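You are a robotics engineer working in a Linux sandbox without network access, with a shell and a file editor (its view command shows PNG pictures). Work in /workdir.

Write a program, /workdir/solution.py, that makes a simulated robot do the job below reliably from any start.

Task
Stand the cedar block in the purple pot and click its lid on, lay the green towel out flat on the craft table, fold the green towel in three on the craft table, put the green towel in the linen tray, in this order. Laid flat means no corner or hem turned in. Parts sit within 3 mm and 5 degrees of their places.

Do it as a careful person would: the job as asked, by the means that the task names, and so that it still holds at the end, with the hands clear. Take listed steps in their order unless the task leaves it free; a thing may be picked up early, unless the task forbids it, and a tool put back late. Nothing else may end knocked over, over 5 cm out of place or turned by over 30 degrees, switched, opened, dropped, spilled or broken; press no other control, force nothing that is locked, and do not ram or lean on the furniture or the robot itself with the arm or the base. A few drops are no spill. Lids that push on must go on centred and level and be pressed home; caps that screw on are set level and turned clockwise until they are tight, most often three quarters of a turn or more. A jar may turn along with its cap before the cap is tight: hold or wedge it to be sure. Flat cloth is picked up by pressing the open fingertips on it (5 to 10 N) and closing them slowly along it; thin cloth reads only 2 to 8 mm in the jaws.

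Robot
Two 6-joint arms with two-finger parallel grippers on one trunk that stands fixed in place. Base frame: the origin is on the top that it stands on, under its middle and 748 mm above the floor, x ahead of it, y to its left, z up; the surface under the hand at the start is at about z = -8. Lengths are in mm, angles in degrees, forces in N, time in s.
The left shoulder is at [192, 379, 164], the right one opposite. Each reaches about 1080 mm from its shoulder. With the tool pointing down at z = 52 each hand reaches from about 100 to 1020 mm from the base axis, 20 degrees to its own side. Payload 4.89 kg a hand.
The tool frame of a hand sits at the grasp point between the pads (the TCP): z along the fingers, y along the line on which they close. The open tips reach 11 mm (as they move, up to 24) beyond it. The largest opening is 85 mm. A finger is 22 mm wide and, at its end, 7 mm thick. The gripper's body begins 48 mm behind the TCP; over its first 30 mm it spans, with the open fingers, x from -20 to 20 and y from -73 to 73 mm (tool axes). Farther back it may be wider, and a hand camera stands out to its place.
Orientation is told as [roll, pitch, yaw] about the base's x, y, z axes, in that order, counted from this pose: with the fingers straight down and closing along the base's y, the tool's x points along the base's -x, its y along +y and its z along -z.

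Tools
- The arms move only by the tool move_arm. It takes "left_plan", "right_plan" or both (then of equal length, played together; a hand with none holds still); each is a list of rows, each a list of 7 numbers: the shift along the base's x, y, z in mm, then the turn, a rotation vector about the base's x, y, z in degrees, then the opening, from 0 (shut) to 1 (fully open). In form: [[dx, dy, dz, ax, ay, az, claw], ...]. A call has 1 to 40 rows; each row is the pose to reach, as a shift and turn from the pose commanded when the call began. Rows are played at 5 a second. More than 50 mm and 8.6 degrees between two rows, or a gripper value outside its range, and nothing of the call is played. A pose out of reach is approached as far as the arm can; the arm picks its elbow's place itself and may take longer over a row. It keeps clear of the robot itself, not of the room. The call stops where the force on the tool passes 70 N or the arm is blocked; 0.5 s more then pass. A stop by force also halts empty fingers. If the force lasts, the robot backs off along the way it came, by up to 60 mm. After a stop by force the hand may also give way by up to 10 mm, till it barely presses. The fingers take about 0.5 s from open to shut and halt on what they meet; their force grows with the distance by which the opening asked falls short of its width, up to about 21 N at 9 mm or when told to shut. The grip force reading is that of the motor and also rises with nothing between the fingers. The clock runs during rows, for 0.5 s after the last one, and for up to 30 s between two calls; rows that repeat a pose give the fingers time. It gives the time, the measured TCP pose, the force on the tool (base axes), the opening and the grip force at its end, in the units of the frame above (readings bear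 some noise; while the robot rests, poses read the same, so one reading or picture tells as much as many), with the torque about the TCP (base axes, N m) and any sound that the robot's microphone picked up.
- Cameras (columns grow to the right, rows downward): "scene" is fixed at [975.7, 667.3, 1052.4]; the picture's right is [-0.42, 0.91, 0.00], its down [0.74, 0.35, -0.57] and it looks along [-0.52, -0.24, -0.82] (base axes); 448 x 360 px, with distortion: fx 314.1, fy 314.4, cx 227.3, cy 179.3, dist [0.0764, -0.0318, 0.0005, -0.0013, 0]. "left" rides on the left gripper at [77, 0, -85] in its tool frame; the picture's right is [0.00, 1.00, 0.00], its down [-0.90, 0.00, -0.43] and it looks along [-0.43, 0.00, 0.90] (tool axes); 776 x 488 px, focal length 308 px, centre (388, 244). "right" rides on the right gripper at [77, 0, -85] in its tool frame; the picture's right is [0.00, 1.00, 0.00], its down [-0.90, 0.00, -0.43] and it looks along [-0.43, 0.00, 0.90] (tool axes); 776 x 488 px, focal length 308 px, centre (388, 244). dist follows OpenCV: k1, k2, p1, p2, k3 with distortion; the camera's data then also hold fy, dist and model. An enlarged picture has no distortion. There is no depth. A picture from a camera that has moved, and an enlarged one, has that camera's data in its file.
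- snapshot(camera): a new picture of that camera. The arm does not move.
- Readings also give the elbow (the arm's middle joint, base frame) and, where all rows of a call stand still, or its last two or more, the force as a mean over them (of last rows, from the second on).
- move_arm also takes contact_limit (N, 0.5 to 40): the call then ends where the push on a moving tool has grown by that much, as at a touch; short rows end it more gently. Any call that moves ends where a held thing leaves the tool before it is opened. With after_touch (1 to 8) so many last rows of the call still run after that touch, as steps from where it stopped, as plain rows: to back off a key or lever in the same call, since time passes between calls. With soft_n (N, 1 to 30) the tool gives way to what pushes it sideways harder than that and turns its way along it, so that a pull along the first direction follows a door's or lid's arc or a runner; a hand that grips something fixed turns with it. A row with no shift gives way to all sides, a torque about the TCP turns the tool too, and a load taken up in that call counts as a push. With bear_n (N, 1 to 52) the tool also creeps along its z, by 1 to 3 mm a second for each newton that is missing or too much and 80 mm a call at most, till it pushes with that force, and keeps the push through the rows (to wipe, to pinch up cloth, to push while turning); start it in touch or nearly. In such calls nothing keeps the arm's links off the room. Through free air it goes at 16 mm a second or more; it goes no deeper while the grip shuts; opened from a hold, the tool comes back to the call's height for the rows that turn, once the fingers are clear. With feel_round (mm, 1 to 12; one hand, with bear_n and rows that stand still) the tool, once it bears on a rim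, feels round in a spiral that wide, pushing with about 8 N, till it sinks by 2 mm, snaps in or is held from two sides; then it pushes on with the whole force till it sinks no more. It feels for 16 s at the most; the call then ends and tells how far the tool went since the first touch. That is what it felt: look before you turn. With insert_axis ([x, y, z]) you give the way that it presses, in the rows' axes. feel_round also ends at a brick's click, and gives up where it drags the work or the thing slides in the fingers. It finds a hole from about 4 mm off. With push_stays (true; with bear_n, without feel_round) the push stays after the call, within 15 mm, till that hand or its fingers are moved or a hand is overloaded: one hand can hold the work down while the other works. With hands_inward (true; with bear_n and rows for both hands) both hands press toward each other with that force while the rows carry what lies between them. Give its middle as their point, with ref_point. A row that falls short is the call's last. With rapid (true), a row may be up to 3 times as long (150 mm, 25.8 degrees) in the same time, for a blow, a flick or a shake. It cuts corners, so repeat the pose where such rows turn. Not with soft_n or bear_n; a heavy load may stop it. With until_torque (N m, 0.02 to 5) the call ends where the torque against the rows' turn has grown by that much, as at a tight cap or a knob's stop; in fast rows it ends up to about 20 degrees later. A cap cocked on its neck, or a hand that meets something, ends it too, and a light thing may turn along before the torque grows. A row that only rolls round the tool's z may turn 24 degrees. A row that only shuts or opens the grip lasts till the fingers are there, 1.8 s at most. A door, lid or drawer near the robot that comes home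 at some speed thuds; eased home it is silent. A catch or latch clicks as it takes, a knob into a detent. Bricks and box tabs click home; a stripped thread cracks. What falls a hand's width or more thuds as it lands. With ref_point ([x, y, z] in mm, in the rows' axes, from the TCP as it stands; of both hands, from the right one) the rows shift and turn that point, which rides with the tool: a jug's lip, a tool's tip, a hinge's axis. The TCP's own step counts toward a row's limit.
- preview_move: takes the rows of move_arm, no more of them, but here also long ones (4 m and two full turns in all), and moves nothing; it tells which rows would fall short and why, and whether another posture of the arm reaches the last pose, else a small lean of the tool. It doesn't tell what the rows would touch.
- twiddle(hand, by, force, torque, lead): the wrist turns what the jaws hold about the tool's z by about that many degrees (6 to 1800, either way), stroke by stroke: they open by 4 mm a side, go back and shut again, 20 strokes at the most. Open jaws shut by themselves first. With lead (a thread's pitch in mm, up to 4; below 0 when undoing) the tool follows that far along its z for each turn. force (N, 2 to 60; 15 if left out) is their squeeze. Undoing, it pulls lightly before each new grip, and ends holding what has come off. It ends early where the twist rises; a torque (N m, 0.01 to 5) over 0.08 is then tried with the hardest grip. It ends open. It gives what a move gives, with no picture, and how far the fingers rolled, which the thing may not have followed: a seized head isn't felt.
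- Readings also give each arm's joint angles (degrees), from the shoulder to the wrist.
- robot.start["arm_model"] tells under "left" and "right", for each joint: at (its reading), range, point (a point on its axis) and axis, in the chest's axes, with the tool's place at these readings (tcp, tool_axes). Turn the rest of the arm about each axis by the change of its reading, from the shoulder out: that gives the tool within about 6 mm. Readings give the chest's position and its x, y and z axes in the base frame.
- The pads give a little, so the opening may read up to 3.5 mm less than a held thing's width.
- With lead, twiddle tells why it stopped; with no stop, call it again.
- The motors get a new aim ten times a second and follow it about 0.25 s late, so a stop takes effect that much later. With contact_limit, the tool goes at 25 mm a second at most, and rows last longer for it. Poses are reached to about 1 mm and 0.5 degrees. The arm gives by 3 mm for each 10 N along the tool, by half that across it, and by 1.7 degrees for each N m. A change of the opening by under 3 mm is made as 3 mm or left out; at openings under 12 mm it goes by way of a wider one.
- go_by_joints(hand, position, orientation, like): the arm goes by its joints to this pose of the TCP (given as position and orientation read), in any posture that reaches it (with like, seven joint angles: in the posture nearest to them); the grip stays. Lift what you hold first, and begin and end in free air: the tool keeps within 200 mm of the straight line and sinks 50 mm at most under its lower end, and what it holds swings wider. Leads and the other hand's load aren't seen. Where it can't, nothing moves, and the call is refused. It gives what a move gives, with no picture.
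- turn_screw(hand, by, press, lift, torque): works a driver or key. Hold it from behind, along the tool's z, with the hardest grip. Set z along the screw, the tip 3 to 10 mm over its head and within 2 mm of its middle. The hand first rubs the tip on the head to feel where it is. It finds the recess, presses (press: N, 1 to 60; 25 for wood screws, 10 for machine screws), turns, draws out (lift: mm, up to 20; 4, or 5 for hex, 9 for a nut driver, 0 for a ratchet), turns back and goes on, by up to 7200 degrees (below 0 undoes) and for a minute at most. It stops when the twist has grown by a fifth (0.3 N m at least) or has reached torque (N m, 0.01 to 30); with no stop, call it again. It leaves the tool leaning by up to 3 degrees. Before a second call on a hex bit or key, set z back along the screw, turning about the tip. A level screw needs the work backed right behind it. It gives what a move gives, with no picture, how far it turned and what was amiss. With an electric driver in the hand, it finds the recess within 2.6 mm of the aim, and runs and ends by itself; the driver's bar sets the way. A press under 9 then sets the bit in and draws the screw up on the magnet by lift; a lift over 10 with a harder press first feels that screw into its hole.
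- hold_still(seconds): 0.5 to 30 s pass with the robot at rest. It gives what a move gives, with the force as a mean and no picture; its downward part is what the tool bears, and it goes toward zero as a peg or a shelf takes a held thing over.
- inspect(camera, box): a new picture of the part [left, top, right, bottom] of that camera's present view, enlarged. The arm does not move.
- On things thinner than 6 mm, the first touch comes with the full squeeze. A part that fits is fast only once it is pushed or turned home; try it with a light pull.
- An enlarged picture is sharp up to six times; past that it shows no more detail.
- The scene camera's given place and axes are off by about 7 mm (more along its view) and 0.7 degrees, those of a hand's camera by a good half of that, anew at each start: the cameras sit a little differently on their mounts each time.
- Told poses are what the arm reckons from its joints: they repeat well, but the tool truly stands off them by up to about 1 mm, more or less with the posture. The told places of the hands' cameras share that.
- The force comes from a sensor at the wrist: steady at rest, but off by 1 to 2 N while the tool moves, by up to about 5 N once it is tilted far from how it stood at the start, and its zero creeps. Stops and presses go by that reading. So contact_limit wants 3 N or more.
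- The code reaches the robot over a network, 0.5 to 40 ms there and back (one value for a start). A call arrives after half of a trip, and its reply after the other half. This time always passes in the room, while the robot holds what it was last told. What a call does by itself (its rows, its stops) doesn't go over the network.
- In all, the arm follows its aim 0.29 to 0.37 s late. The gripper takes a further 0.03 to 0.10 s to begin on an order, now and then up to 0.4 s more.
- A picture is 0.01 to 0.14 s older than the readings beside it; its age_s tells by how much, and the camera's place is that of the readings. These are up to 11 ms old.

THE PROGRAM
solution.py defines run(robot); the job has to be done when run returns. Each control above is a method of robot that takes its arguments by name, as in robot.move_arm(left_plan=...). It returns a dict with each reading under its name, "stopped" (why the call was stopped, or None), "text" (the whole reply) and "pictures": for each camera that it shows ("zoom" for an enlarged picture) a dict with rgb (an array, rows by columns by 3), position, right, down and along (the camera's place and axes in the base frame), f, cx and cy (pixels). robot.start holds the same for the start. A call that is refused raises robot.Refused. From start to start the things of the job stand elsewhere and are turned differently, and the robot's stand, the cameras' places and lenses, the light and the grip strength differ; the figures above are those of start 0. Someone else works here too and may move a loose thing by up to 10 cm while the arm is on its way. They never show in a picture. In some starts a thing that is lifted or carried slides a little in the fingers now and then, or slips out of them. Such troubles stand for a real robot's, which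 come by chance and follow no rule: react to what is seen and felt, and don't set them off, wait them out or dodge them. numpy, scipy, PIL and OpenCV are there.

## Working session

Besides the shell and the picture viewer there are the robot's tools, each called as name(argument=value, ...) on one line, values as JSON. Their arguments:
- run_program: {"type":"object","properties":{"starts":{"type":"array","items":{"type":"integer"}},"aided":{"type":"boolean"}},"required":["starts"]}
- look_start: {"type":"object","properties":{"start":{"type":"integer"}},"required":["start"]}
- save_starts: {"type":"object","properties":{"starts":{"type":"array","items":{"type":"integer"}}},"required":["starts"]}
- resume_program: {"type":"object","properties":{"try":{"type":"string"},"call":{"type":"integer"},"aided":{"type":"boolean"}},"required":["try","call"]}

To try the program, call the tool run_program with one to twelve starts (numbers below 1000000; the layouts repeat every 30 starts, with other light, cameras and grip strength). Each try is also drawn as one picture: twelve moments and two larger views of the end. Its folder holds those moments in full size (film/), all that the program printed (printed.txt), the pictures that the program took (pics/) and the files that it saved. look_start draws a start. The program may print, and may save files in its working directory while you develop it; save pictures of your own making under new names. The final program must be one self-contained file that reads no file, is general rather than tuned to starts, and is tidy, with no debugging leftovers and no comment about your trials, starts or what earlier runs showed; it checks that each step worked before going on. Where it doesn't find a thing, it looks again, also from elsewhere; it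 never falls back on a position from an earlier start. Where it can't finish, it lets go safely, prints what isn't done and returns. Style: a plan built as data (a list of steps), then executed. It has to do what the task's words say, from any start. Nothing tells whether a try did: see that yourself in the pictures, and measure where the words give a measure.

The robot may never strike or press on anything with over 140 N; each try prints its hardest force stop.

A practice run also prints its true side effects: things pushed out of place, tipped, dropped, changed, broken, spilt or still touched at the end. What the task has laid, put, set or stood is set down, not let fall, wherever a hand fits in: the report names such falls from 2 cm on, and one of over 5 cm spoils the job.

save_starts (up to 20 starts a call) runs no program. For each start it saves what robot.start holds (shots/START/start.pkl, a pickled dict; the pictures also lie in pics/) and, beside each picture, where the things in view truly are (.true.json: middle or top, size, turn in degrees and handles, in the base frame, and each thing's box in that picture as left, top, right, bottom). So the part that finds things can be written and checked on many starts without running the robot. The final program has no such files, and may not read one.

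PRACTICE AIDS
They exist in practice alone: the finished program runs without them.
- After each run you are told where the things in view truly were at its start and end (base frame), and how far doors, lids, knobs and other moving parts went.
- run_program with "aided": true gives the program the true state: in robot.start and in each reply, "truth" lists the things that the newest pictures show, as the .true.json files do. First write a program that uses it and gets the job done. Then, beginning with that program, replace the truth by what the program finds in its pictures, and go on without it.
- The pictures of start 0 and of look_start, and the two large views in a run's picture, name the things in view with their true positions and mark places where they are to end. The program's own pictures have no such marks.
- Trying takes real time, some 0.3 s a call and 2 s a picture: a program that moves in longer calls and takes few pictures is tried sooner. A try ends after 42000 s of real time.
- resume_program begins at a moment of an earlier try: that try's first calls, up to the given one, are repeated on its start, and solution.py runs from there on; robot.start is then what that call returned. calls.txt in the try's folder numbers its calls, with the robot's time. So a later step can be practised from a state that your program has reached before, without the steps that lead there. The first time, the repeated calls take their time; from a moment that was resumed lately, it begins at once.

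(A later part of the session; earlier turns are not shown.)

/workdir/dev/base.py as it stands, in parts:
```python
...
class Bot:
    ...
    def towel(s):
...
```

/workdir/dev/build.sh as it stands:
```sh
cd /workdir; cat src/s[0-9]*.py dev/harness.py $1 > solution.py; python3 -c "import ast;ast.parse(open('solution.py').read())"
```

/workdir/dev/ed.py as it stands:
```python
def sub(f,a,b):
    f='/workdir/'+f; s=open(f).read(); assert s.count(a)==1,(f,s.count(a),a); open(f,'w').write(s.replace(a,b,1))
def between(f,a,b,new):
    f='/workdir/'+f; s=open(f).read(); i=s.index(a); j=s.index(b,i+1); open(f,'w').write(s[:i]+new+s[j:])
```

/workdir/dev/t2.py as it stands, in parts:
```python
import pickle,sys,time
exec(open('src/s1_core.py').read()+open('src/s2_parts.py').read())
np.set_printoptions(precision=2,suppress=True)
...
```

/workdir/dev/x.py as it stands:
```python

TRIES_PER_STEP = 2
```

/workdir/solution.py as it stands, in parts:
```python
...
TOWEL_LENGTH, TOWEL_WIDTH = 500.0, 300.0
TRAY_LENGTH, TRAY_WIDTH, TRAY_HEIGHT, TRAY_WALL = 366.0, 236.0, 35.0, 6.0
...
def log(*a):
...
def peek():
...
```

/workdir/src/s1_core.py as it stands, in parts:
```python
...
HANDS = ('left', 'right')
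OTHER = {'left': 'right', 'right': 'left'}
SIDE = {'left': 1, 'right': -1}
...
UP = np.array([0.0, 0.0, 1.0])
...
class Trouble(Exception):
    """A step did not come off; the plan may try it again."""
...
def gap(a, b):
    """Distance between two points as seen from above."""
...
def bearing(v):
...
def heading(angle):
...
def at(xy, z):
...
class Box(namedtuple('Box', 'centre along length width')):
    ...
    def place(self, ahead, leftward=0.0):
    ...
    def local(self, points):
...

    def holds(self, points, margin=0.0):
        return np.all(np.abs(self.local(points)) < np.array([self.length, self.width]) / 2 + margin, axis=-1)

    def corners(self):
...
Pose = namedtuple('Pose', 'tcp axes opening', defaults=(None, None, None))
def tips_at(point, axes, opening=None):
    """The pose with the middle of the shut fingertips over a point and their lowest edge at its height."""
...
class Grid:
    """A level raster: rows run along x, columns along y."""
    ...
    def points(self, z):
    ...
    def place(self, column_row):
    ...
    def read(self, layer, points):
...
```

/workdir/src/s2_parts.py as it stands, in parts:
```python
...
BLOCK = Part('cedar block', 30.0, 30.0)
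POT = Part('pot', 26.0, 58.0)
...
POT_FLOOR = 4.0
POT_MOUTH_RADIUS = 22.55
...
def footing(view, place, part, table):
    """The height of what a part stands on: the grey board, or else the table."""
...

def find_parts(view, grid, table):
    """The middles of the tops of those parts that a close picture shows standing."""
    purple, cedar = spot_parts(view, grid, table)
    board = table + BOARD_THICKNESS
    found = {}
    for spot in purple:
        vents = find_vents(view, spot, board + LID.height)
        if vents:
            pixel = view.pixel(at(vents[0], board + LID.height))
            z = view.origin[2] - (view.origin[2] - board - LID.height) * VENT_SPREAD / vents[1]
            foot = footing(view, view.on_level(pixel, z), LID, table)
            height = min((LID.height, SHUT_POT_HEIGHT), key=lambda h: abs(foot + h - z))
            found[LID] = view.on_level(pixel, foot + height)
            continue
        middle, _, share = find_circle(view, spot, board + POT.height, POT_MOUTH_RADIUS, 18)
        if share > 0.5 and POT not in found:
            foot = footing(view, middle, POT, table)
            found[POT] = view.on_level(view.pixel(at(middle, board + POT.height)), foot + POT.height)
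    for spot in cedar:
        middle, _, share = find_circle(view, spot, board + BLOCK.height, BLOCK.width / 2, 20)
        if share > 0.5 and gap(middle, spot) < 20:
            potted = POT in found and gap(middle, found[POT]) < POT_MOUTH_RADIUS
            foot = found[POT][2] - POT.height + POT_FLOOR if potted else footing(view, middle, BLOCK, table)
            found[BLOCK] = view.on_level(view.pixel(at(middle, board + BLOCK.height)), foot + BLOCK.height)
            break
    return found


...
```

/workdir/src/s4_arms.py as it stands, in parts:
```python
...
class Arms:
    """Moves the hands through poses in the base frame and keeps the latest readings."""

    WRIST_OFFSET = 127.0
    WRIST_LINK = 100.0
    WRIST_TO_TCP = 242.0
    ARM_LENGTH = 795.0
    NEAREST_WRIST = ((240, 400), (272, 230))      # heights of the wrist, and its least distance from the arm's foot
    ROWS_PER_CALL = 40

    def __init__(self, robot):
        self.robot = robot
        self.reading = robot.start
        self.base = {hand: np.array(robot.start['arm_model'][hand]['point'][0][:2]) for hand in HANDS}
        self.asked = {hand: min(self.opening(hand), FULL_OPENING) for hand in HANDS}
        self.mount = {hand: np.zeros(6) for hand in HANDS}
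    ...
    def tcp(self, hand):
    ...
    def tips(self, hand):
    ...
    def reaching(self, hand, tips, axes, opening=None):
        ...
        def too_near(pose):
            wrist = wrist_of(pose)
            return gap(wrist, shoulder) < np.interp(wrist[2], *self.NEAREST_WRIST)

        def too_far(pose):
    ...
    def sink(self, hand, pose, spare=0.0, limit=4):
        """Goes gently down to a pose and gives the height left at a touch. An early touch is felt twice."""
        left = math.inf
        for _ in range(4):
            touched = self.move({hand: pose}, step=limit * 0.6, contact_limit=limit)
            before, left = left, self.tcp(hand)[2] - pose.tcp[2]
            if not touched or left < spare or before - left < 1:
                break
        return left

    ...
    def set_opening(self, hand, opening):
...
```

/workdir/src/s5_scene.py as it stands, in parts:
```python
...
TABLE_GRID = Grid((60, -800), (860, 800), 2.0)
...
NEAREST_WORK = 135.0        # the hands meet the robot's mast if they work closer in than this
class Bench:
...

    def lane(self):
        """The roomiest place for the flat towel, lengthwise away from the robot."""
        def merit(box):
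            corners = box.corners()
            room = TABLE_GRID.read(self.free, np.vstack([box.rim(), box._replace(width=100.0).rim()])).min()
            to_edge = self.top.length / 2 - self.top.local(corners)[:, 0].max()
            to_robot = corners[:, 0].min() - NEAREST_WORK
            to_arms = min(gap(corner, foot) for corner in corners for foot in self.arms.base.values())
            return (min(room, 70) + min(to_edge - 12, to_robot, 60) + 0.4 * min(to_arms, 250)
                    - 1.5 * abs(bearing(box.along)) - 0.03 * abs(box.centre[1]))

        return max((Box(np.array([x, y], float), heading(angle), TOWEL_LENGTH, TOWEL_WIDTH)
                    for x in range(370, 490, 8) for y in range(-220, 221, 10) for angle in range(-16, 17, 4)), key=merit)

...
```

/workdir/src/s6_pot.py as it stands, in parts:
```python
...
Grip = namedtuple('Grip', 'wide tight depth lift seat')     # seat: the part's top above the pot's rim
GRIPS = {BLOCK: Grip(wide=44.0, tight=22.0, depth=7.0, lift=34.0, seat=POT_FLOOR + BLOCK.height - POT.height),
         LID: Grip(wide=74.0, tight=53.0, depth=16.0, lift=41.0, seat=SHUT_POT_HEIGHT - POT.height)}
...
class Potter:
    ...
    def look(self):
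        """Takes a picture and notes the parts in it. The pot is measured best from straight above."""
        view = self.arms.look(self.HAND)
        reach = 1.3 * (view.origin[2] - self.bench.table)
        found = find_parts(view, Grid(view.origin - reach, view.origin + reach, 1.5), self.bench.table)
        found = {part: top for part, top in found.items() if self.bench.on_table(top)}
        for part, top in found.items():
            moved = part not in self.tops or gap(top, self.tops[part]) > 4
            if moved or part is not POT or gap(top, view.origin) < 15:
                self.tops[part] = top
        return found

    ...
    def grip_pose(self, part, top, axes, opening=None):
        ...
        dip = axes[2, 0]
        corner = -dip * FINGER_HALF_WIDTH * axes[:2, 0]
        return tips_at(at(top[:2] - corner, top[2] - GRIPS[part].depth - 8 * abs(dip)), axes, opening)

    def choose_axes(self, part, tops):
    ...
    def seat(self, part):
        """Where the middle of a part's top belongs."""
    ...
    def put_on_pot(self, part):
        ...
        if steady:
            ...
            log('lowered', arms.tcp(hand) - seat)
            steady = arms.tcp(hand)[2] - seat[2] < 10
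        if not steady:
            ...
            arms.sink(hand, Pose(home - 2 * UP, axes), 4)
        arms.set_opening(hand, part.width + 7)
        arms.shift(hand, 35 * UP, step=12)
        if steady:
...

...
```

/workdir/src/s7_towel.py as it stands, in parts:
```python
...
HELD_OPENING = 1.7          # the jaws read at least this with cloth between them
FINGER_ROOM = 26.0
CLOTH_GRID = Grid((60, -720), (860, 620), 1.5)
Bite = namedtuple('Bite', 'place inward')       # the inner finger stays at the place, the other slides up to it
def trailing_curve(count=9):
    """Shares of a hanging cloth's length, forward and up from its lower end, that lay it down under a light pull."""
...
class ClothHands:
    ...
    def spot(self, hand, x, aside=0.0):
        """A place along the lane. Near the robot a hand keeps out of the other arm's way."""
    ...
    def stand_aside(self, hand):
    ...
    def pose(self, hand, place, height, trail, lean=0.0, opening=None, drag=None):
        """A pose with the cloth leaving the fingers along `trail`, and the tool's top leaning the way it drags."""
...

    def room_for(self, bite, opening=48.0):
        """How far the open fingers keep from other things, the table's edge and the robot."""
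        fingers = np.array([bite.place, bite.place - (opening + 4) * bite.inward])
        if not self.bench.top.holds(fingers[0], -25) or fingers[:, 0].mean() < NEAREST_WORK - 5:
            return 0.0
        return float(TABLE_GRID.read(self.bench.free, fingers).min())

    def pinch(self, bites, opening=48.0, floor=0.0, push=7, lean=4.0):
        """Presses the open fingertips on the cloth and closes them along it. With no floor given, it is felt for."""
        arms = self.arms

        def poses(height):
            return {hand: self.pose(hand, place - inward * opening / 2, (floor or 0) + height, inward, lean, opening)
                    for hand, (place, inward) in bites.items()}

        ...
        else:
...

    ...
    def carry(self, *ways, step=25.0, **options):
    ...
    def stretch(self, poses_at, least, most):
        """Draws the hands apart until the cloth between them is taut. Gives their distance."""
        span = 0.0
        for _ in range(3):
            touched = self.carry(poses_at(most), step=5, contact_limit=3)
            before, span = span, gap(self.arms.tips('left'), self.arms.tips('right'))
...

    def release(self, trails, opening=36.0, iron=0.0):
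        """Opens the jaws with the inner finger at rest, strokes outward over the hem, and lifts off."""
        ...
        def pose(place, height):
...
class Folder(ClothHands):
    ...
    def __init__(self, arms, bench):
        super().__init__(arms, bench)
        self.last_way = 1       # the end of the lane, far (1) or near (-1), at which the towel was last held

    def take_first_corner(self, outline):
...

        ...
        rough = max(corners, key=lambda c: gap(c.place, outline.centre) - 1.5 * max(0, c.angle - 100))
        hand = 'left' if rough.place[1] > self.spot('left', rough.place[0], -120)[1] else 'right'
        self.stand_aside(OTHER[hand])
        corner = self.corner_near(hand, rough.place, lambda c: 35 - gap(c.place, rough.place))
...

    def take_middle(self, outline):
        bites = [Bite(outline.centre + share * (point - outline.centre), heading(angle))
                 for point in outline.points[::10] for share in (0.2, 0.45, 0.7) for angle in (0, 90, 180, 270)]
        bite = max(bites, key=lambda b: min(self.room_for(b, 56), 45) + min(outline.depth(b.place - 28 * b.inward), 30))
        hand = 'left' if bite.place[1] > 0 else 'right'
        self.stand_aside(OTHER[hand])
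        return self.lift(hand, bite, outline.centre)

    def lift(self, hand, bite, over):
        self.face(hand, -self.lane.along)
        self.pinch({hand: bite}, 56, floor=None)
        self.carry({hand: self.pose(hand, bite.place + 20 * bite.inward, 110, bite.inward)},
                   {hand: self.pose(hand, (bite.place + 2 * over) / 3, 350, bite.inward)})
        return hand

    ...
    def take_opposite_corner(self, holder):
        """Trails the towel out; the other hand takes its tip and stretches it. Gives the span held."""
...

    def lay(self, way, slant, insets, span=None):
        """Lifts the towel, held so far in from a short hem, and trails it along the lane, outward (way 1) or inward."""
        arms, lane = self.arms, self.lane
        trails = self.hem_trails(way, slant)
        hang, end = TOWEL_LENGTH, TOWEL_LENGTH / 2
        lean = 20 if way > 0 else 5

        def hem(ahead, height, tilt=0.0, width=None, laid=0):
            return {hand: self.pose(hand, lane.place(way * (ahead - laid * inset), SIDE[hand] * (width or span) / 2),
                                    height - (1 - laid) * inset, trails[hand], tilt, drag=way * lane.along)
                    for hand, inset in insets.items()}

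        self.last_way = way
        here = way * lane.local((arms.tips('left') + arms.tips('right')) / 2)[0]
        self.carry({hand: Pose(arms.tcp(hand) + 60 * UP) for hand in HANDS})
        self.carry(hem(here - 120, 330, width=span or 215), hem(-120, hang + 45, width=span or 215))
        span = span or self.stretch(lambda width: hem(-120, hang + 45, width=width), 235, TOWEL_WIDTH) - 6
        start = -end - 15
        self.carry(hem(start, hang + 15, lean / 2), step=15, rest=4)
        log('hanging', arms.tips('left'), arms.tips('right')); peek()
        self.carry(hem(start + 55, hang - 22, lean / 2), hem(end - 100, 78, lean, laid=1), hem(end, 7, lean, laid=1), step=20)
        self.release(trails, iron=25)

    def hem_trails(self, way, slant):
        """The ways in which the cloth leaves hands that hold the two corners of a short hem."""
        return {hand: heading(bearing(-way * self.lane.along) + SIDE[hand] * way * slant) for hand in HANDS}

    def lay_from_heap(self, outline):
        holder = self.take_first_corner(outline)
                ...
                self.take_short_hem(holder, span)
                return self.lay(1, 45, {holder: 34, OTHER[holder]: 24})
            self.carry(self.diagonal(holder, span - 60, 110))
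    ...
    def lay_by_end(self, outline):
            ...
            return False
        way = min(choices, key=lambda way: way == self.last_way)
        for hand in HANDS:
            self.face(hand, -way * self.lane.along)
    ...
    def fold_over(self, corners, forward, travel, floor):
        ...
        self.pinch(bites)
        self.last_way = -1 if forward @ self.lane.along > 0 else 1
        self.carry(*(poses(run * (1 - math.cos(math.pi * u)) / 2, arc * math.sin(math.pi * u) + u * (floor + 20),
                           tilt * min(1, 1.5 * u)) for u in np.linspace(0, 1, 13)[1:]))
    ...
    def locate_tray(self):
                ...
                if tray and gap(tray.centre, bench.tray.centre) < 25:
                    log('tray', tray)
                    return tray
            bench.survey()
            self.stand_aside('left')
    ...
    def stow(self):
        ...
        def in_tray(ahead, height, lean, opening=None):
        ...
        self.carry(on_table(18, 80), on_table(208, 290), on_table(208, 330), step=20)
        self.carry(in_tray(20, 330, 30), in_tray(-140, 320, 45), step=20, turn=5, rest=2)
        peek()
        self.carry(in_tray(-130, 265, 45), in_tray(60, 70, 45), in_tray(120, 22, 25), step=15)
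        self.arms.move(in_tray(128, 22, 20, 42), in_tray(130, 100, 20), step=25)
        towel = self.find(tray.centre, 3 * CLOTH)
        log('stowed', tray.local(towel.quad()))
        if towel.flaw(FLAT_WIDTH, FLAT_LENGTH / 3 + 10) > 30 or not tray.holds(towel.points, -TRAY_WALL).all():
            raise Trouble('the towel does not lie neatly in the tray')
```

```bash
cd /workdir && cp -r src dev/src_020 && cat > /tmp/e1.py <<'EOF'
exec(open('/workdir/dev/ed.py').read())
# F: reach near the foot
sub('src/s4_arms.py', "NEAREST_WRIST = ((240, 400), (272, 230))", "NEAREST_WRIST = ((240, 420), (272, 240))")
sub('src/s4_arms.py', """            return gap(wrist, shoulder) < np.interp(wrist[2], *self.NEAREST_WRIST)
""", """            return gap(wrist, shoulder) < np.interp(wrist[2], *self.NEAREST_WRIST) + 0.09 * gap(wrist, pose.tcp)
""")
# D: room near the tray's walls
sub('src/s1_core.py', """    def holds(self, points, margin=0.0):
        return np.all(np.abs(self.local(points)) < np.array([self.length, self.width]) / 2 + margin, axis=-1)
""", """    def depth(self, points):
        \"\"\"How far inside the points lie; below zero outside.\"\"\"
        return np.min(np.array([self.length, self.width]) / 2 - np.abs(self.local(points)), axis=-1)

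    def holds(self, points, margin=0.0):
        return self.depth(points) > -margin
""")
sub('src/s5_scene.py', """    def lane(self):
""", """    def room(self, points):
        \"\"\"How far the points keep from the tray's walls and, outside the tray, from anything but the towel.\"\"\"
        room = TABLE_GRID.read(self.free, points)
        if self.tray:
            depth = self.tray.depth(points)
            room = np.where(depth > 0, depth - TRAY_WALL, np.minimum(room, -depth))
        return float(room.min())

    def lane(self):
""")
between('src/s7_towel.py', "    def room_for(", "    def pinch(", '''    def room_for(self, bite, opening=48.0):
        """How far the open fingers keep from other things; zero near the table's edge or the robot."""
        fingers = np.linspace(bite.place, bite.place - (opening + 4) * bite.inward, 8)
        near_robot = (fingers[:, 0].mean() < NEAREST_WORK - 5
                      or min(gap(bite.place, foot) for foot in self.arms.base.values()) < 170)
        return 0.0 if near_robot or not self.bench.top.holds(bite.place, -25) else self.bench.room(fingers)

    def hand_for(self, place):
        """The hand on that side of the lane, unless the place is too near its arm's foot."""
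        hand = 'left' if place[1] > self.spot('left', place[0], -120)[1] else 'right'
        return hand if gap(place, self.arms.base[hand]) > 280 else OTHER[hand]

''')
sub('src/s7_towel.py', "FINGER_ROOM = 26.0", "FINGER_ROOM = 21.0")
sub('src/s7_towel.py', """        hand = 'left' if rough.place[1] > self.spot('left', rough.place[0], -120)[1] else 'right'
""", """        hand = self.hand_for(rough.place)
""")
between('src/s7_towel.py', "    def take_middle(", "    def lift(", '''    def take_middle(self, outline):
        bites = [Bite(outline.centre + share * (point - outline.centre), heading(angle))
                 for point in outline.points[::10] for share in (0.2, 0.45, 0.7) for angle in (0, 90, 180, 270)]
        bites = [bite for bite in bites if self.room_for(bite, 56) > FINGER_ROOM and outline.depth(bite.place) > 10]
        if not bites:
            raise Trouble('there is no room to take the towel')
        bite = max(bites, key=lambda b: (min(self.room_for(b, 56), 35) + min(outline.depth(b.place - 28 * b.inward), 25)
                                         + 0.05 * gap(b.place, outline.centre)))
        hand = self.hand_for(bite.place)
        self.stand_aside(OTHER[hand])
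        return self.lift(hand, bite, outline.centre)

''')
# A: the flat lay
between('src/s7_towel.py', "    def lay(self", "    def lay_from_heap(", '''    def lay(self, way, slant, insets, span=None):
        """Lifts the towel, held so far in from a short hem, and trails it along the lane, outward (way 1) or inward.

        The cloth leaves the fingers at this slant to the lane. Its free hem has to touch down moving forward.
        """
        arms, lane, hang = self.arms, self.lane, TOWEL_LENGTH
        trails = {hand: heading(bearing(-way * lane.along) + SIDE[hand] * way * slant) for hand in HANDS}
        lean = 20 if way > 0 else 5

        def hem(ahead, height, tilt=0.0, width=None):
            shares = {hand: 1 - inset / hang for hand, inset in insets.items()}
            return {hand: self.pose(hand, lane.place(way * (share * ahead - hang / 2), SIDE[hand] * (width or span) / 2),
                                    share * height, trails[hand], tilt, drag=way * lane.along)
                    for hand, share in shares.items()}

        here = way * lane.local((arms.tips('left') + arms.tips('right')) / 2)[0] + hang / 2
        self.carry({hand: Pose(arms.tcp(hand) + 60 * UP) for hand in HANDS})
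        self.carry(hem(here - 100, 320, width=span or 215), hem(140, hang + 48, width=span or 215))
        span = span or self.stretch(lambda width: hem(140, hang + 48, width=width), 235, TOWEL_WIDTH) - 6
        start = -min(38, lane.place(-way * hang / 2)[0] - NEAREST_WORK + 20)
        self.carry(hem(start, hang + 38, 0.75 * lean), step=15, rest=4)
        log('hanging', arms.tips('left'), arms.tips('right')); peek()
        self.carry(*(hem((start + 24) * (1 - ahead) + (hang + 4) * ahead, 7.5 + (hang - 4) * up, lean * (1 - up / 4))
                     for ahead, up in trailing_curve()), step=20)
        self.release(trails, iron=25)

''')
sub('src/s7_towel.py', """        for _ in range(3):
            span = self.take_opposite_corner(holder)""", """        for _ in range(4):
            span = self.take_opposite_corner(holder)""")
sub('src/s7_towel.py', """                return self.lay(1, 45, {holder: 34, OTHER[holder]: 24})""", """                self.next_end = 1
                return self.lay(1, 45, {holder: 42, OTHER[holder]: 24})""")
# B: which end to take anew
sub('src/s7_towel.py', """        self.last_way = 1       # the end of the lane, far (1) or near (-1), at which the towel was last held""",
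 """        self.next_end = 1       # the end, far (1) or near (-1), by which the towel is best taken up again""")
sub('src/s7_towel.py', """if one lies free; by choice not the one last held.\"\"\"""", """if one lies free. The two ends take turns.\"\"\"""")
sub('src/s7_towel.py', """        way = min(choices, key=lambda way: way == self.last_way)
""", """        way = max(choices, key=lambda way: way == self.next_end)
        self.next_end = -way
""")
sub('src/s7_towel.py', """        self.last_way = -1 if forward @ self.lane.along > 0 else 1
""", """        self.next_end = 1 if forward @ self.lane.along > 0 else -1
""")
# C: stowing
sub('src/s7_towel.py', """                    log('tray', tray)
                    return tray""", """                    log('tray', tray)
                    bench.tray = tray
                    return tray""")
sub('src/s7_towel.py', "in_tray(-140, 320, 45), step=20", "in_tray(-185, 325, 45), step=20")
sub('src/s7_towel.py', """        self.carry(in_tray(-130, 265, 45), in_tray(60, 70, 45), in_tray(120, 22, 25), step=15)
""", """        self.carry(*(in_tray(282 * ahead - 160, 258 * up + 22, min(45, 25 + 80 * up)) for ahead, up in trailing_curve()),
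                   step=15)
""")
sub('src/s7_towel.py', "FLAT_LENGTH / 3 + 10) > 30 or", "FLAT_LENGTH / 3 + 10) > 35 or")
EOF
python3 /tmp/e1.py && sh dev/build.sh dev/x.py && grep -n "hem_trails\|last_way" solution.py; for s in 130 156 153; do sed '/ lane /,$d' runs/020_start$s/log.txt | grep -E "axes|grip|moved cedar|STOP|TROUBLE|held|lowered" | head -14 | cut -c1-170; echo; done
```

```text
#49 t41 w44 axes cedar block -85 16
#54 t52 w54 grip cedar block [290.6 509.5  30.3] 29.70 40.50
#55 t54 w56       moved cedar block [290. 510.  15.] [290. 510.  49.] 0
#56 t56 w59       moved cedar block [290. 510.  49.] [292. 356.  49.] 0
#57 t56 w60 held cedar block [292.4 356.1  64.1] ([292.2 356.9], 14.59, 0.59)
#58 t58 w62       moved cedar block [292. 356.  49.] [292. 406.  19.] 0
#58 t58 w62    STOP stopped in row 5 (right hand): the held thing left the tool; the commanded pose is now the measured one
#58 t58 w62 TROUBLE stand the cedar block in the pot what was held slipped from the fingers
#66 t65 w69 axes cedar block -85 0
#71 t74 w78 TROUBLE stand the cedar block in the pot the fingers met something beside the cedar block

#51 t42 w45 axes cedar block -45 16
#56 t52 w54 grip cedar block [194.8 404.1  32.6] 29.90 36.00
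#57 t53 w56    STOP stopped in row 5 (right hand): the held thing left the tool; the commanded pose is now the measured one
#57 t53 w56 TROUBLE stand the cedar block in the pot what was held slipped from the fingers
#85 t59 w65 axes cedar block -45 16
#90 t70 w75       moved cedar block [194. 405.  18.] [194. 403.  18.] 0
#90 t70 w75 grip cedar block [194.7 403.5  32.6] 29.70 36.50
#91 t72 w77       moved cedar block [194. 403.  18.] [194. 404.  51.] 0
#92 t74 w80       moved cedar block [194. 404.  51.] [278. 282.  52.] 0
#93 t74 w81 held cedar block [278.6 281.6  66.6] ([277.9 281.8], 14.75, 0.54)
#94 t76 w83       moved cedar block [278. 282.  52.] [238. 320.  51.] 0
#95 t79 w86       moved cedar block [238. 320.  51.] [238. 322.  22.] 0
#95 t79 w86 lowered [-0.4  0.5  0.7]
#107 t90 w96 axes lid -85 0

#33 t41 w51 axes cedar block -85 0
#38 t51 w63 grip cedar block [237.1 392.3  32.3] 29.70 23.70
#39 t53 w65       moved cedar block [237. 392.  18.] [237. 392.  52.] 0
#40 t56 w69       moved cedar block [237. 392.  52.] [272. 250.  49.] 0
#41 t56 w70 held cedar block [271.9 250.   66.8] ([272.5 253.5], 14.75, 0.54)
#42 t59 w74       moved cedar block [272. 250.  49.] [237. 392.  48.] 0
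#43 t63 w79       moved cedar block [237. 392.  48.] [238. 392.  18.] 1
#50 t71 w89 axes cedar block -85 0
#53 t76 w95       moved cedar block [238. 392.  18.] [260. 371.  18.] 0
#55 t81 w100       moved cedar block [260. 371.  18.] [259. 368.  18.] 0
#56 t82 w101 grip cedar block [237.7 392.4  32.3] 21.40 0.10
#56 t82 w101 TROUBLE stand the cedar block in the pot the cedar block was missed
#64 t89 w110 axes cedar block -85 0
#69 t99 w122 grip cedar block [259.8 368.4  32.3] 29.70 23.30
```

```bash
cd /workdir && cat > /tmp/e2.py <<'EOF'
exec(open('/workdir/dev/ed.py').read())
sub('src/s2_parts.py', '''def find_parts(view, grid, table):
    """The middles of the tops of those parts that a close picture shows standing."""''',
'''def find_parts(view, grid, table, last_pot=None):
    """The middles of the tops of those parts that a close picture shows standing."""''')
sub('src/s2_parts.py', """            potted = POT in found and gap(middle, found[POT]) < POT_MOUTH_RADIUS
            foot = found[POT][2] - POT.height + POT_FLOOR if potted else footing(view, middle, BLOCK, table)
""", """            pot = found.get(POT, last_pot)
            potted = pot is not None and gap(middle, pot) < POT_MOUTH_RADIUS
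            foot = pot[2] - POT.height + POT_FLOOR if potted else footing(view, middle, BLOCK, table)
""")
sub('src/s6_pot.py', """        found = find_parts(view, Grid(view.origin - reach, view.origin + reach, 1.5), self.bench.table)
""", """        grid = Grid(view.origin - reach, view.origin + reach, 1.5)
        found = find_parts(view, grid, self.bench.table, self.tops.get(POT))
""")
sub('src/s6_pot.py', """        return tips_at(at(top[:2] - corner, top[2] - GRIPS[part].depth - 8 * abs(dip)), axes, opening)
""", """        level = top[2] - GRIPS[part].depth - 8 * abs(dip)
        if part is BLOCK and gap(top, self.tops[POT]) < POT_MOUTH_RADIUS:
            level = max(level, self.tops[POT][2] + 0.3)     # the fingers do not fit into the pot
        return tips_at(at(top[:2] - corner, level), axes, opening)
""")
sub('src/s6_pot.py', "tight=22.0, depth=7.0", "tight=22.0, depth=13.0")
EOF
python3 /tmp/e2.py && cat > dev/xp.py <<'EOF'

_make = make_plan
def make_plan(robot): return _make(robot)[:4]
TRIES_PER_STEP = 3
EOF
sh dev/build.sh dev/xp.py
```

```text
(no output)
```

run_program(starts=[130,153,156], aided=true)

```text
start 130: the program ran to its end; ended at 136 s after 113 calls; force stops 0; side effects: none; picture: runs/027_start130/film.png
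truly, at the start (base frame, mm): moth guard pot middle [288.0, 413.0, 13.0], turned -108.0 degrees; cedar block middle [290.0, 510.0, 15.0], turned -132.0 degrees; vented lid middle [261.0, 332.0, 12.0], turned -108.0 degrees; green towel middle [356.0, 133.0, 17.0], its own corners [[288.0, 101.0, -3.0], [323.0, 28.0, -3.0], [442.0, 1.0, 15.0], [495.0, 283.0, 7.0]], 34% lying open; craft table top [351.0, 90.0, -6.0], turned -91.0 degrees; linen top [339.0, -274.0, 0.0], turned -95.0 degrees; linen tray middle [339.0, -274.0, 12.0], turned -95.0 degrees
truly, at the end (base frame, mm): moth guard pot middle [288.0, 413.0, 13.0], turned -108.0 degrees; cedar block middle [287.0, 413.0, 19.0], turned -137.0 degrees; vented lid middle [288.0, 413.0, 31.0], turned -109.0 degrees; green towel middle [356.0, 133.0, 17.0], its own corners [[288.0, 101.0, -3.0], [323.0, 28.0, -3.0], [442.0, 1.0, 15.0], [495.0, 283.0, 7.0]], 34% lying open; craft table top [351.0, 90.0, -6.0], turned -91.0 degrees; linen top [339.0, -274.0, 0.0], turned -95.0 degrees; little grey board middle [287.0, 413.0, 0.0], turned -108.0 degrees; small yellow t-shirt middle [647.0, 524.0, 26.0], its own corners (two of the hem, then the upper outer ends) [[568.0, 521.0, -4.0], [641.0, 527.0, -4.0], [695.0, 424.0, -5.0], [594.0, 602.0, -5.0]], the middle of its top edge [731.0, 499.0, -1.0], 21% lying open
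All steps are done.

start 153: the program ran to its end; ended at 114 s after 79 calls; force stops 0; side effects: none; picture: runs/027_start153/film.png
truly, at the start (base frame, mm): moth guard pot middle [267.0, 307.0, 16.0], turned -88.0 degrees; cedar block middle [237.0, 392.0, 18.0], turned -21.0 degrees; vented lid middle [270.0, 222.0, 14.0], turned -88.0 degrees; green towel middle [369.0, 46.0, 19.0], its own corners [[309.0, 3.0, 0.0], [364.0, -64.0, 0.0], [389.0, -29.0, 22.0], [481.0, 213.0, 12.0]], 30% lying open; linen top [469.0, -348.0, 3.0], turned -86.0 degrees; small yellow t-shirt middle [582.0, 450.0, 28.0], its own corners (two of the hem, then the upper outer ends) [[503.0, 441.0, -2.0], [575.0, 453.0, -2.0], [636.0, 353.0, -2.0], [523.0, 524.0, -2.0]], the middle of its top edge [666.0, 431.0, 2.0], 21% lying open; bead organiser red lid middle [783.0, 478.0, 42.0], turned to -0.0 degrees (shut 0.0, open 110.0); linen tray middle [469.0, -348.0, 14.0], turned -86.0 degrees; bead organiser orange lid middle [823.0, 480.0, 42.0], turned to -0.0 degrees (shut 0.0, open 110.0); white sock roll middle [636.0, 358.0, -109.0], turned 160.0 degrees; little grey board middle [267.0, 307.0, 2.0], turned -88.0 degrees; pink sock roll middle [640.0, 273.0, -109.0], turned 113.0 degrees; bead organiser yellow lid middle [863.0, 482.0, 42.0], turned to -0.0 degrees (shut 0.0, open 110.0); blue sock roll middle [644.0, 188.0, -109.0], turned 66.0 degrees; bead organiser middle [882.0, 485.0, 29.0], turned 3.0 degrees; bead organiser green lid middle [902.0, 484.0, 42.0], turned to -0.0 degrees (shut 0.0, open 110.0)
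truly, at the end (base frame, mm): moth guard pot middle [268.0, 308.0, 16.0], turned -88.0 degrees; cedar block middle [267.0, 308.0, 22.0], turned -21.0 degrees; vented lid middle [268.0, 308.0, 33.0], turned -87.0 degrees; green towel middle [369.0, 46.0, 19.0], its own corners [[309.0, 3.0, 0.0], [364.0, -64.0, 0.0], [389.0, -29.0, 22.0], [481.0, 213.0, 12.0]], 30% lying open; craft table top [315.0, -3.0, -3.0], turned -87.0 degrees; linen top [469.0, -348.0, 3.0], turned -86.0 degrees; little grey board middle [267.0, 307.0, 2.0], turned -88.0 degrees; small yellow t-shirt middle [582.0, 450.0, 28.0], its own corners (two of the hem, then the upper outer ends) [[503.0, 441.0, -2.0], [575.0, 453.0, -2.0], [636.0, 353.0, -2.0], [523.0, 524.0, -2.0]], the middle of its top edge [666.0, 431.0, 2.0], 21% lying open; white sock roll middle [636.0, 358.0, -109.0], turned 160.0 degrees; pink sock roll middle [640.0, 273.0, -109.0], turned 113.0 degrees; blue sock roll middle [644.0, 188.0, -109.0], turned 66.0 degrees; sock organiser middle [530.0, 7.0, -114.0], turned -87.0 degrees; beige project tray middle [530.0, 7.0, -130.0], turned -87.0 degrees
truly, parts that move: bead organiser red lid turns from 0 (shut) to 110 (open) degrees: -0 at the start, -0 to -0 on the way, -0 at the end; bead organiser orange lid turns from 0 (shut) to 110 (open) degrees: -0 at the start, -0 to -0 on the way, -0 at the end; bead organiser yellow lid turns from 0 (shut) to 110 (open) degrees: -0 at the start, -0 to -0 on the way, -0 at the end; bead organiser green lid turns from 0 (shut) to 110 (open) degrees: -0 at the start, -0 to -0 on the way, -0 at the end
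All steps are done.

start 156: the program ran to its end; ended at 134 s after 111 calls; force stops 0; side effects: none; picture: runs/027_start156/film.png
truly, at the start (base frame, mm): moth guard pot middle [238.0, 321.0, 16.0], turned -79.0 degrees; cedar block middle [194.0, 405.0, 18.0], turned 12.0 degrees; vented lid middle [254.0, 238.0, 14.0], turned -79.0 degrees; green towel middle [351.0, 89.0, 19.0], its own corners [[285.0, 50.0, 0.0], [331.0, -19.0, 0.0], [451.0, -25.0, 24.0], [466.0, 258.0, 12.0]], 34% lying open; linen top [422.0, -323.0, 3.0], turned -80.0 degrees; linen tray middle [422.0, -323.0, 14.0], turned -80.0 degrees; sock organiser middle [535.0, 29.0, -114.0], turned -86.0 degrees; beige project tray middle [535.0, 29.0, -130.0], turned -86.0 degrees
truly, at the end (base frame, mm): moth guard pot middle [239.0, 323.0, 16.0], turned -79.0 degrees; cedar block middle [239.0, 322.0, 22.0], turned 12.0 degrees; vented lid middle [239.0, 323.0, 33.0], turned -79.0 degrees; green towel middle [351.0, 89.0, 19.0], its own corners [[285.0, 50.0, 0.0], [331.0, -19.0, 0.0], [451.0, -25.0, 24.0], [466.0, 258.0, 12.0]], 34% lying open; linen top [422.0, -323.0, 3.0], turned -80.0 degrees; little grey board middle [238.0, 321.0, 2.0], turned -79.0 degrees; small yellow t-shirt middle [579.0, 472.0, 28.0], its own corners (two of the hem, then the upper outer ends) [[500.0, 462.0, -2.0], [572.0, 475.0, -2.0], [635.0, 377.0, -2.0], [519.0, 545.0, -2.0]], the middle of its top edge [664.0, 455.0, 2.0], 21% lying open; white sock roll middle [635.0, 381.0, -109.0], turned 161.0 degrees; pink sock roll middle [641.0, 296.0, -109.0], turned 114.0 degrees; blue sock roll middle [646.0, 212.0, -109.0], turned 67.0 degrees; sock organiser middle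 [535.0, 29.0, -114.0], turned -86.0 degrees
All steps are done.
```

```bash
cd /workdir && for s in 130 156 153; do cat runs/027_start$s/log.txt | grep -E "axes|grip|moved|STOP|TROUBLE|held|lowered|block off" | grep -v "moved vented" | head -24 | cut -c1-130; echo; done
```

```text
#34 t45 w45 block off [ 2.2 96.7  4. ]
#53 t45 w47 axes cedar block -85 16
#58 t54 w56 grip cedar block [290.2 509.3  30.3] 29.70 40.20
#59 t56 w59       moved cedar block [290. 510.  15.] [290. 510.  50.] 1
#60 t59 w62       moved cedar block [290. 510.  50.] [294. 357.  49.] 0
#61 t59 w63 held cedar block [293.6 356.7  64.5] ([293.4 357.9], 14.93, 0.47)
#62 t60 w65       moved cedar block [294. 357.  49.] [288. 414.  49.] 0
#63 t63 w69       moved cedar block [288. 414.  49.] [289. 414.  27.] 1
#63 t63 w69 lowered [0.  0.4 7.6]
#64 t64 w70       moved cedar block [289. 414.  27.] [290. 410.  19.] 0
#68 t70 w75 block off [ 2.6 -2.5  8. ]
#69 t70 w76 axes cedar block -85 0
#74 t80 w86 grip cedar block [289.5 410.9  34.3] 29.90 39.80
#75 t81 w87       moved cedar block [290. 410.  19.] [290. 411.  22.] 0
#76 t82 w88       moved cedar block [290. 411.  22.] [288. 412.  22.] 0
#77 t83 w90       moved cedar block [288. 412.  22.] [287. 412.  19.] 0
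#77 t83 w90 lowered [-0.4  0.4 -0.2]
#82 t90 w96 block off [-0.4 -0.8  8. ]
#88 t94 w102 block off [-0.3 -0.9  8. ]
#89 t94 w102 axes lid -85 0
#94 t104 w112 grip lid [260.6 332.2  23.3] 55.90 14.20
#97 t108 w118 held lid [293.1 341.9  63.7] ([293.  341.3], 15.26)
#99 t113 w125 lowered [0.6 0.5 0.2]
#105 t120 w132 axes lid -85 0

#30 t42 w43 block off [-43.7  82.8   4. ]
#51 t42 w47 axes cedar block -45 16
#56 t52 w56 grip cedar block [195.1 404.1  32.6] 29.90 36.30
#57 t54 w58       moved cedar block [194. 405.  18.] [194. 405.  51.] 0
#58 t56 w62       moved cedar block [194. 405.  51.] [279. 282.  51.] 0
#59 t56 w62 held cedar block [279.5 281.1  66.1] ([278.7 281.3], 14.55, 0.53)
#60 t58 w64       moved cedar block [279. 282.  51.] [237. 322.  52.] 0
#61 t61 w68       moved cedar block [237. 322.  52.] [239. 322.  29.] 0
#61 t61 w68 lowered [0.5 0.1 7. ]
#62 t62 w69       moved cedar block [239. 322.  29.] [243. 323.  22.] 0
#66 t67 w73 block off [4.7 1.6 8. ]
#67 t67 w74 axes cedar block -85 0
#72 t78 w84 grip cedar block [243.1 322.1  36.6] 29.70 36.40
#73 t79 w86       moved cedar block [243. 323.  22.] [243. 323.  25.] 0
#74 t80 w87       moved cedar block [243. 323.  25.] [238. 322.  25.] 0
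#75 t81 w89       moved cedar block [238. 322.  25.] [238. 321.  22.] 1
#75 t81 w89 lowered [-0.2 -0.2  0.1]
#80 t88 w95 block off [ 0. -0.  8.]
#86 t93 w101 block off [-0.  0.  8.]
#87 t93 w101 axes lid -85 0
#92 t103 w110 grip lid [254.3 236.9  25.6] 56.10 14.80
#95 t106 w116 held lid [245.  250.6  66.3] ([245.1 249.7], 15.25)
#97 t111 w123 lowered [0.4 0.6 0.1]
#103 t118 w131 axes lid -85 0

#32 t42 w53 block off [-29.6  84.3   4. ]
#33 t42 w53 axes cedar block -85 0
#38 t52 w65 grip cedar block [237.1 392.1  32. ] 29.70 23.20
#39 t54 w68       moved cedar block [237. 392.  18.] [237. 392.  52.] 0
#40 t56 w72       moved cedar block [237. 392.  52.] [272. 250.  51.] 0
#41 t56 w73 held cedar block [271.9 249.9  65.6] ([272.  251.3], 14.67, 0.66)
#42 t58 w75       moved cedar block [272. 250.  51.] [267. 307.  48.] 0
#43 t61 w80       moved cedar block [267. 307.  48.] [267. 307.  22.] 1
#43 t61 w80 lowered [-0.2 -0.2  5. ]
#48 t68 w88 block off [ 0.4 -0.2  8. ]
#54 t72 w95 block off [ 0.4 -0.2  8. ]
#55 t72 w95 axes lid -85 0
#60 t82 w107 grip lid [270.4 222.1  25. ] 56.80 10.70
#63 t85 w114 held lid [272.9 237.2  65.5] ([273.1 237. ], 15.25)
#65 t90 w122 lowered [0.1 0.3 0.6]
#71 t98 w131 axes lid -85 0
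#75 t108 w145       moved moth guard pot [267. 307.  16.] [268. 309.  15.] 0
#75 t108 w145       moved cedar block [267. 307.  22.] [267. 309.  21.] 0
```

```bash
cd /workdir && cat > /tmp/e3.py <<'EOF'
exec(open('/workdir/dev/ed.py').read())
sub('src/s6_pot.py', """        arms.set_opening(hand, part.width + 7)
        arms.shift""", """        for play in (1, 7):
            arms.set_opening(hand, part.width + play)
        arms.shift""")
sub('src/s6_pot.py', "steady = arms.tcp(hand)[2] - seat[2] < 10", "steady = arms.tcp(hand)[2] - seat[2] < 12")
EOF
python3 /tmp/e3.py && sh dev/build.sh dev/x.py; nproc
```

```text
2
```

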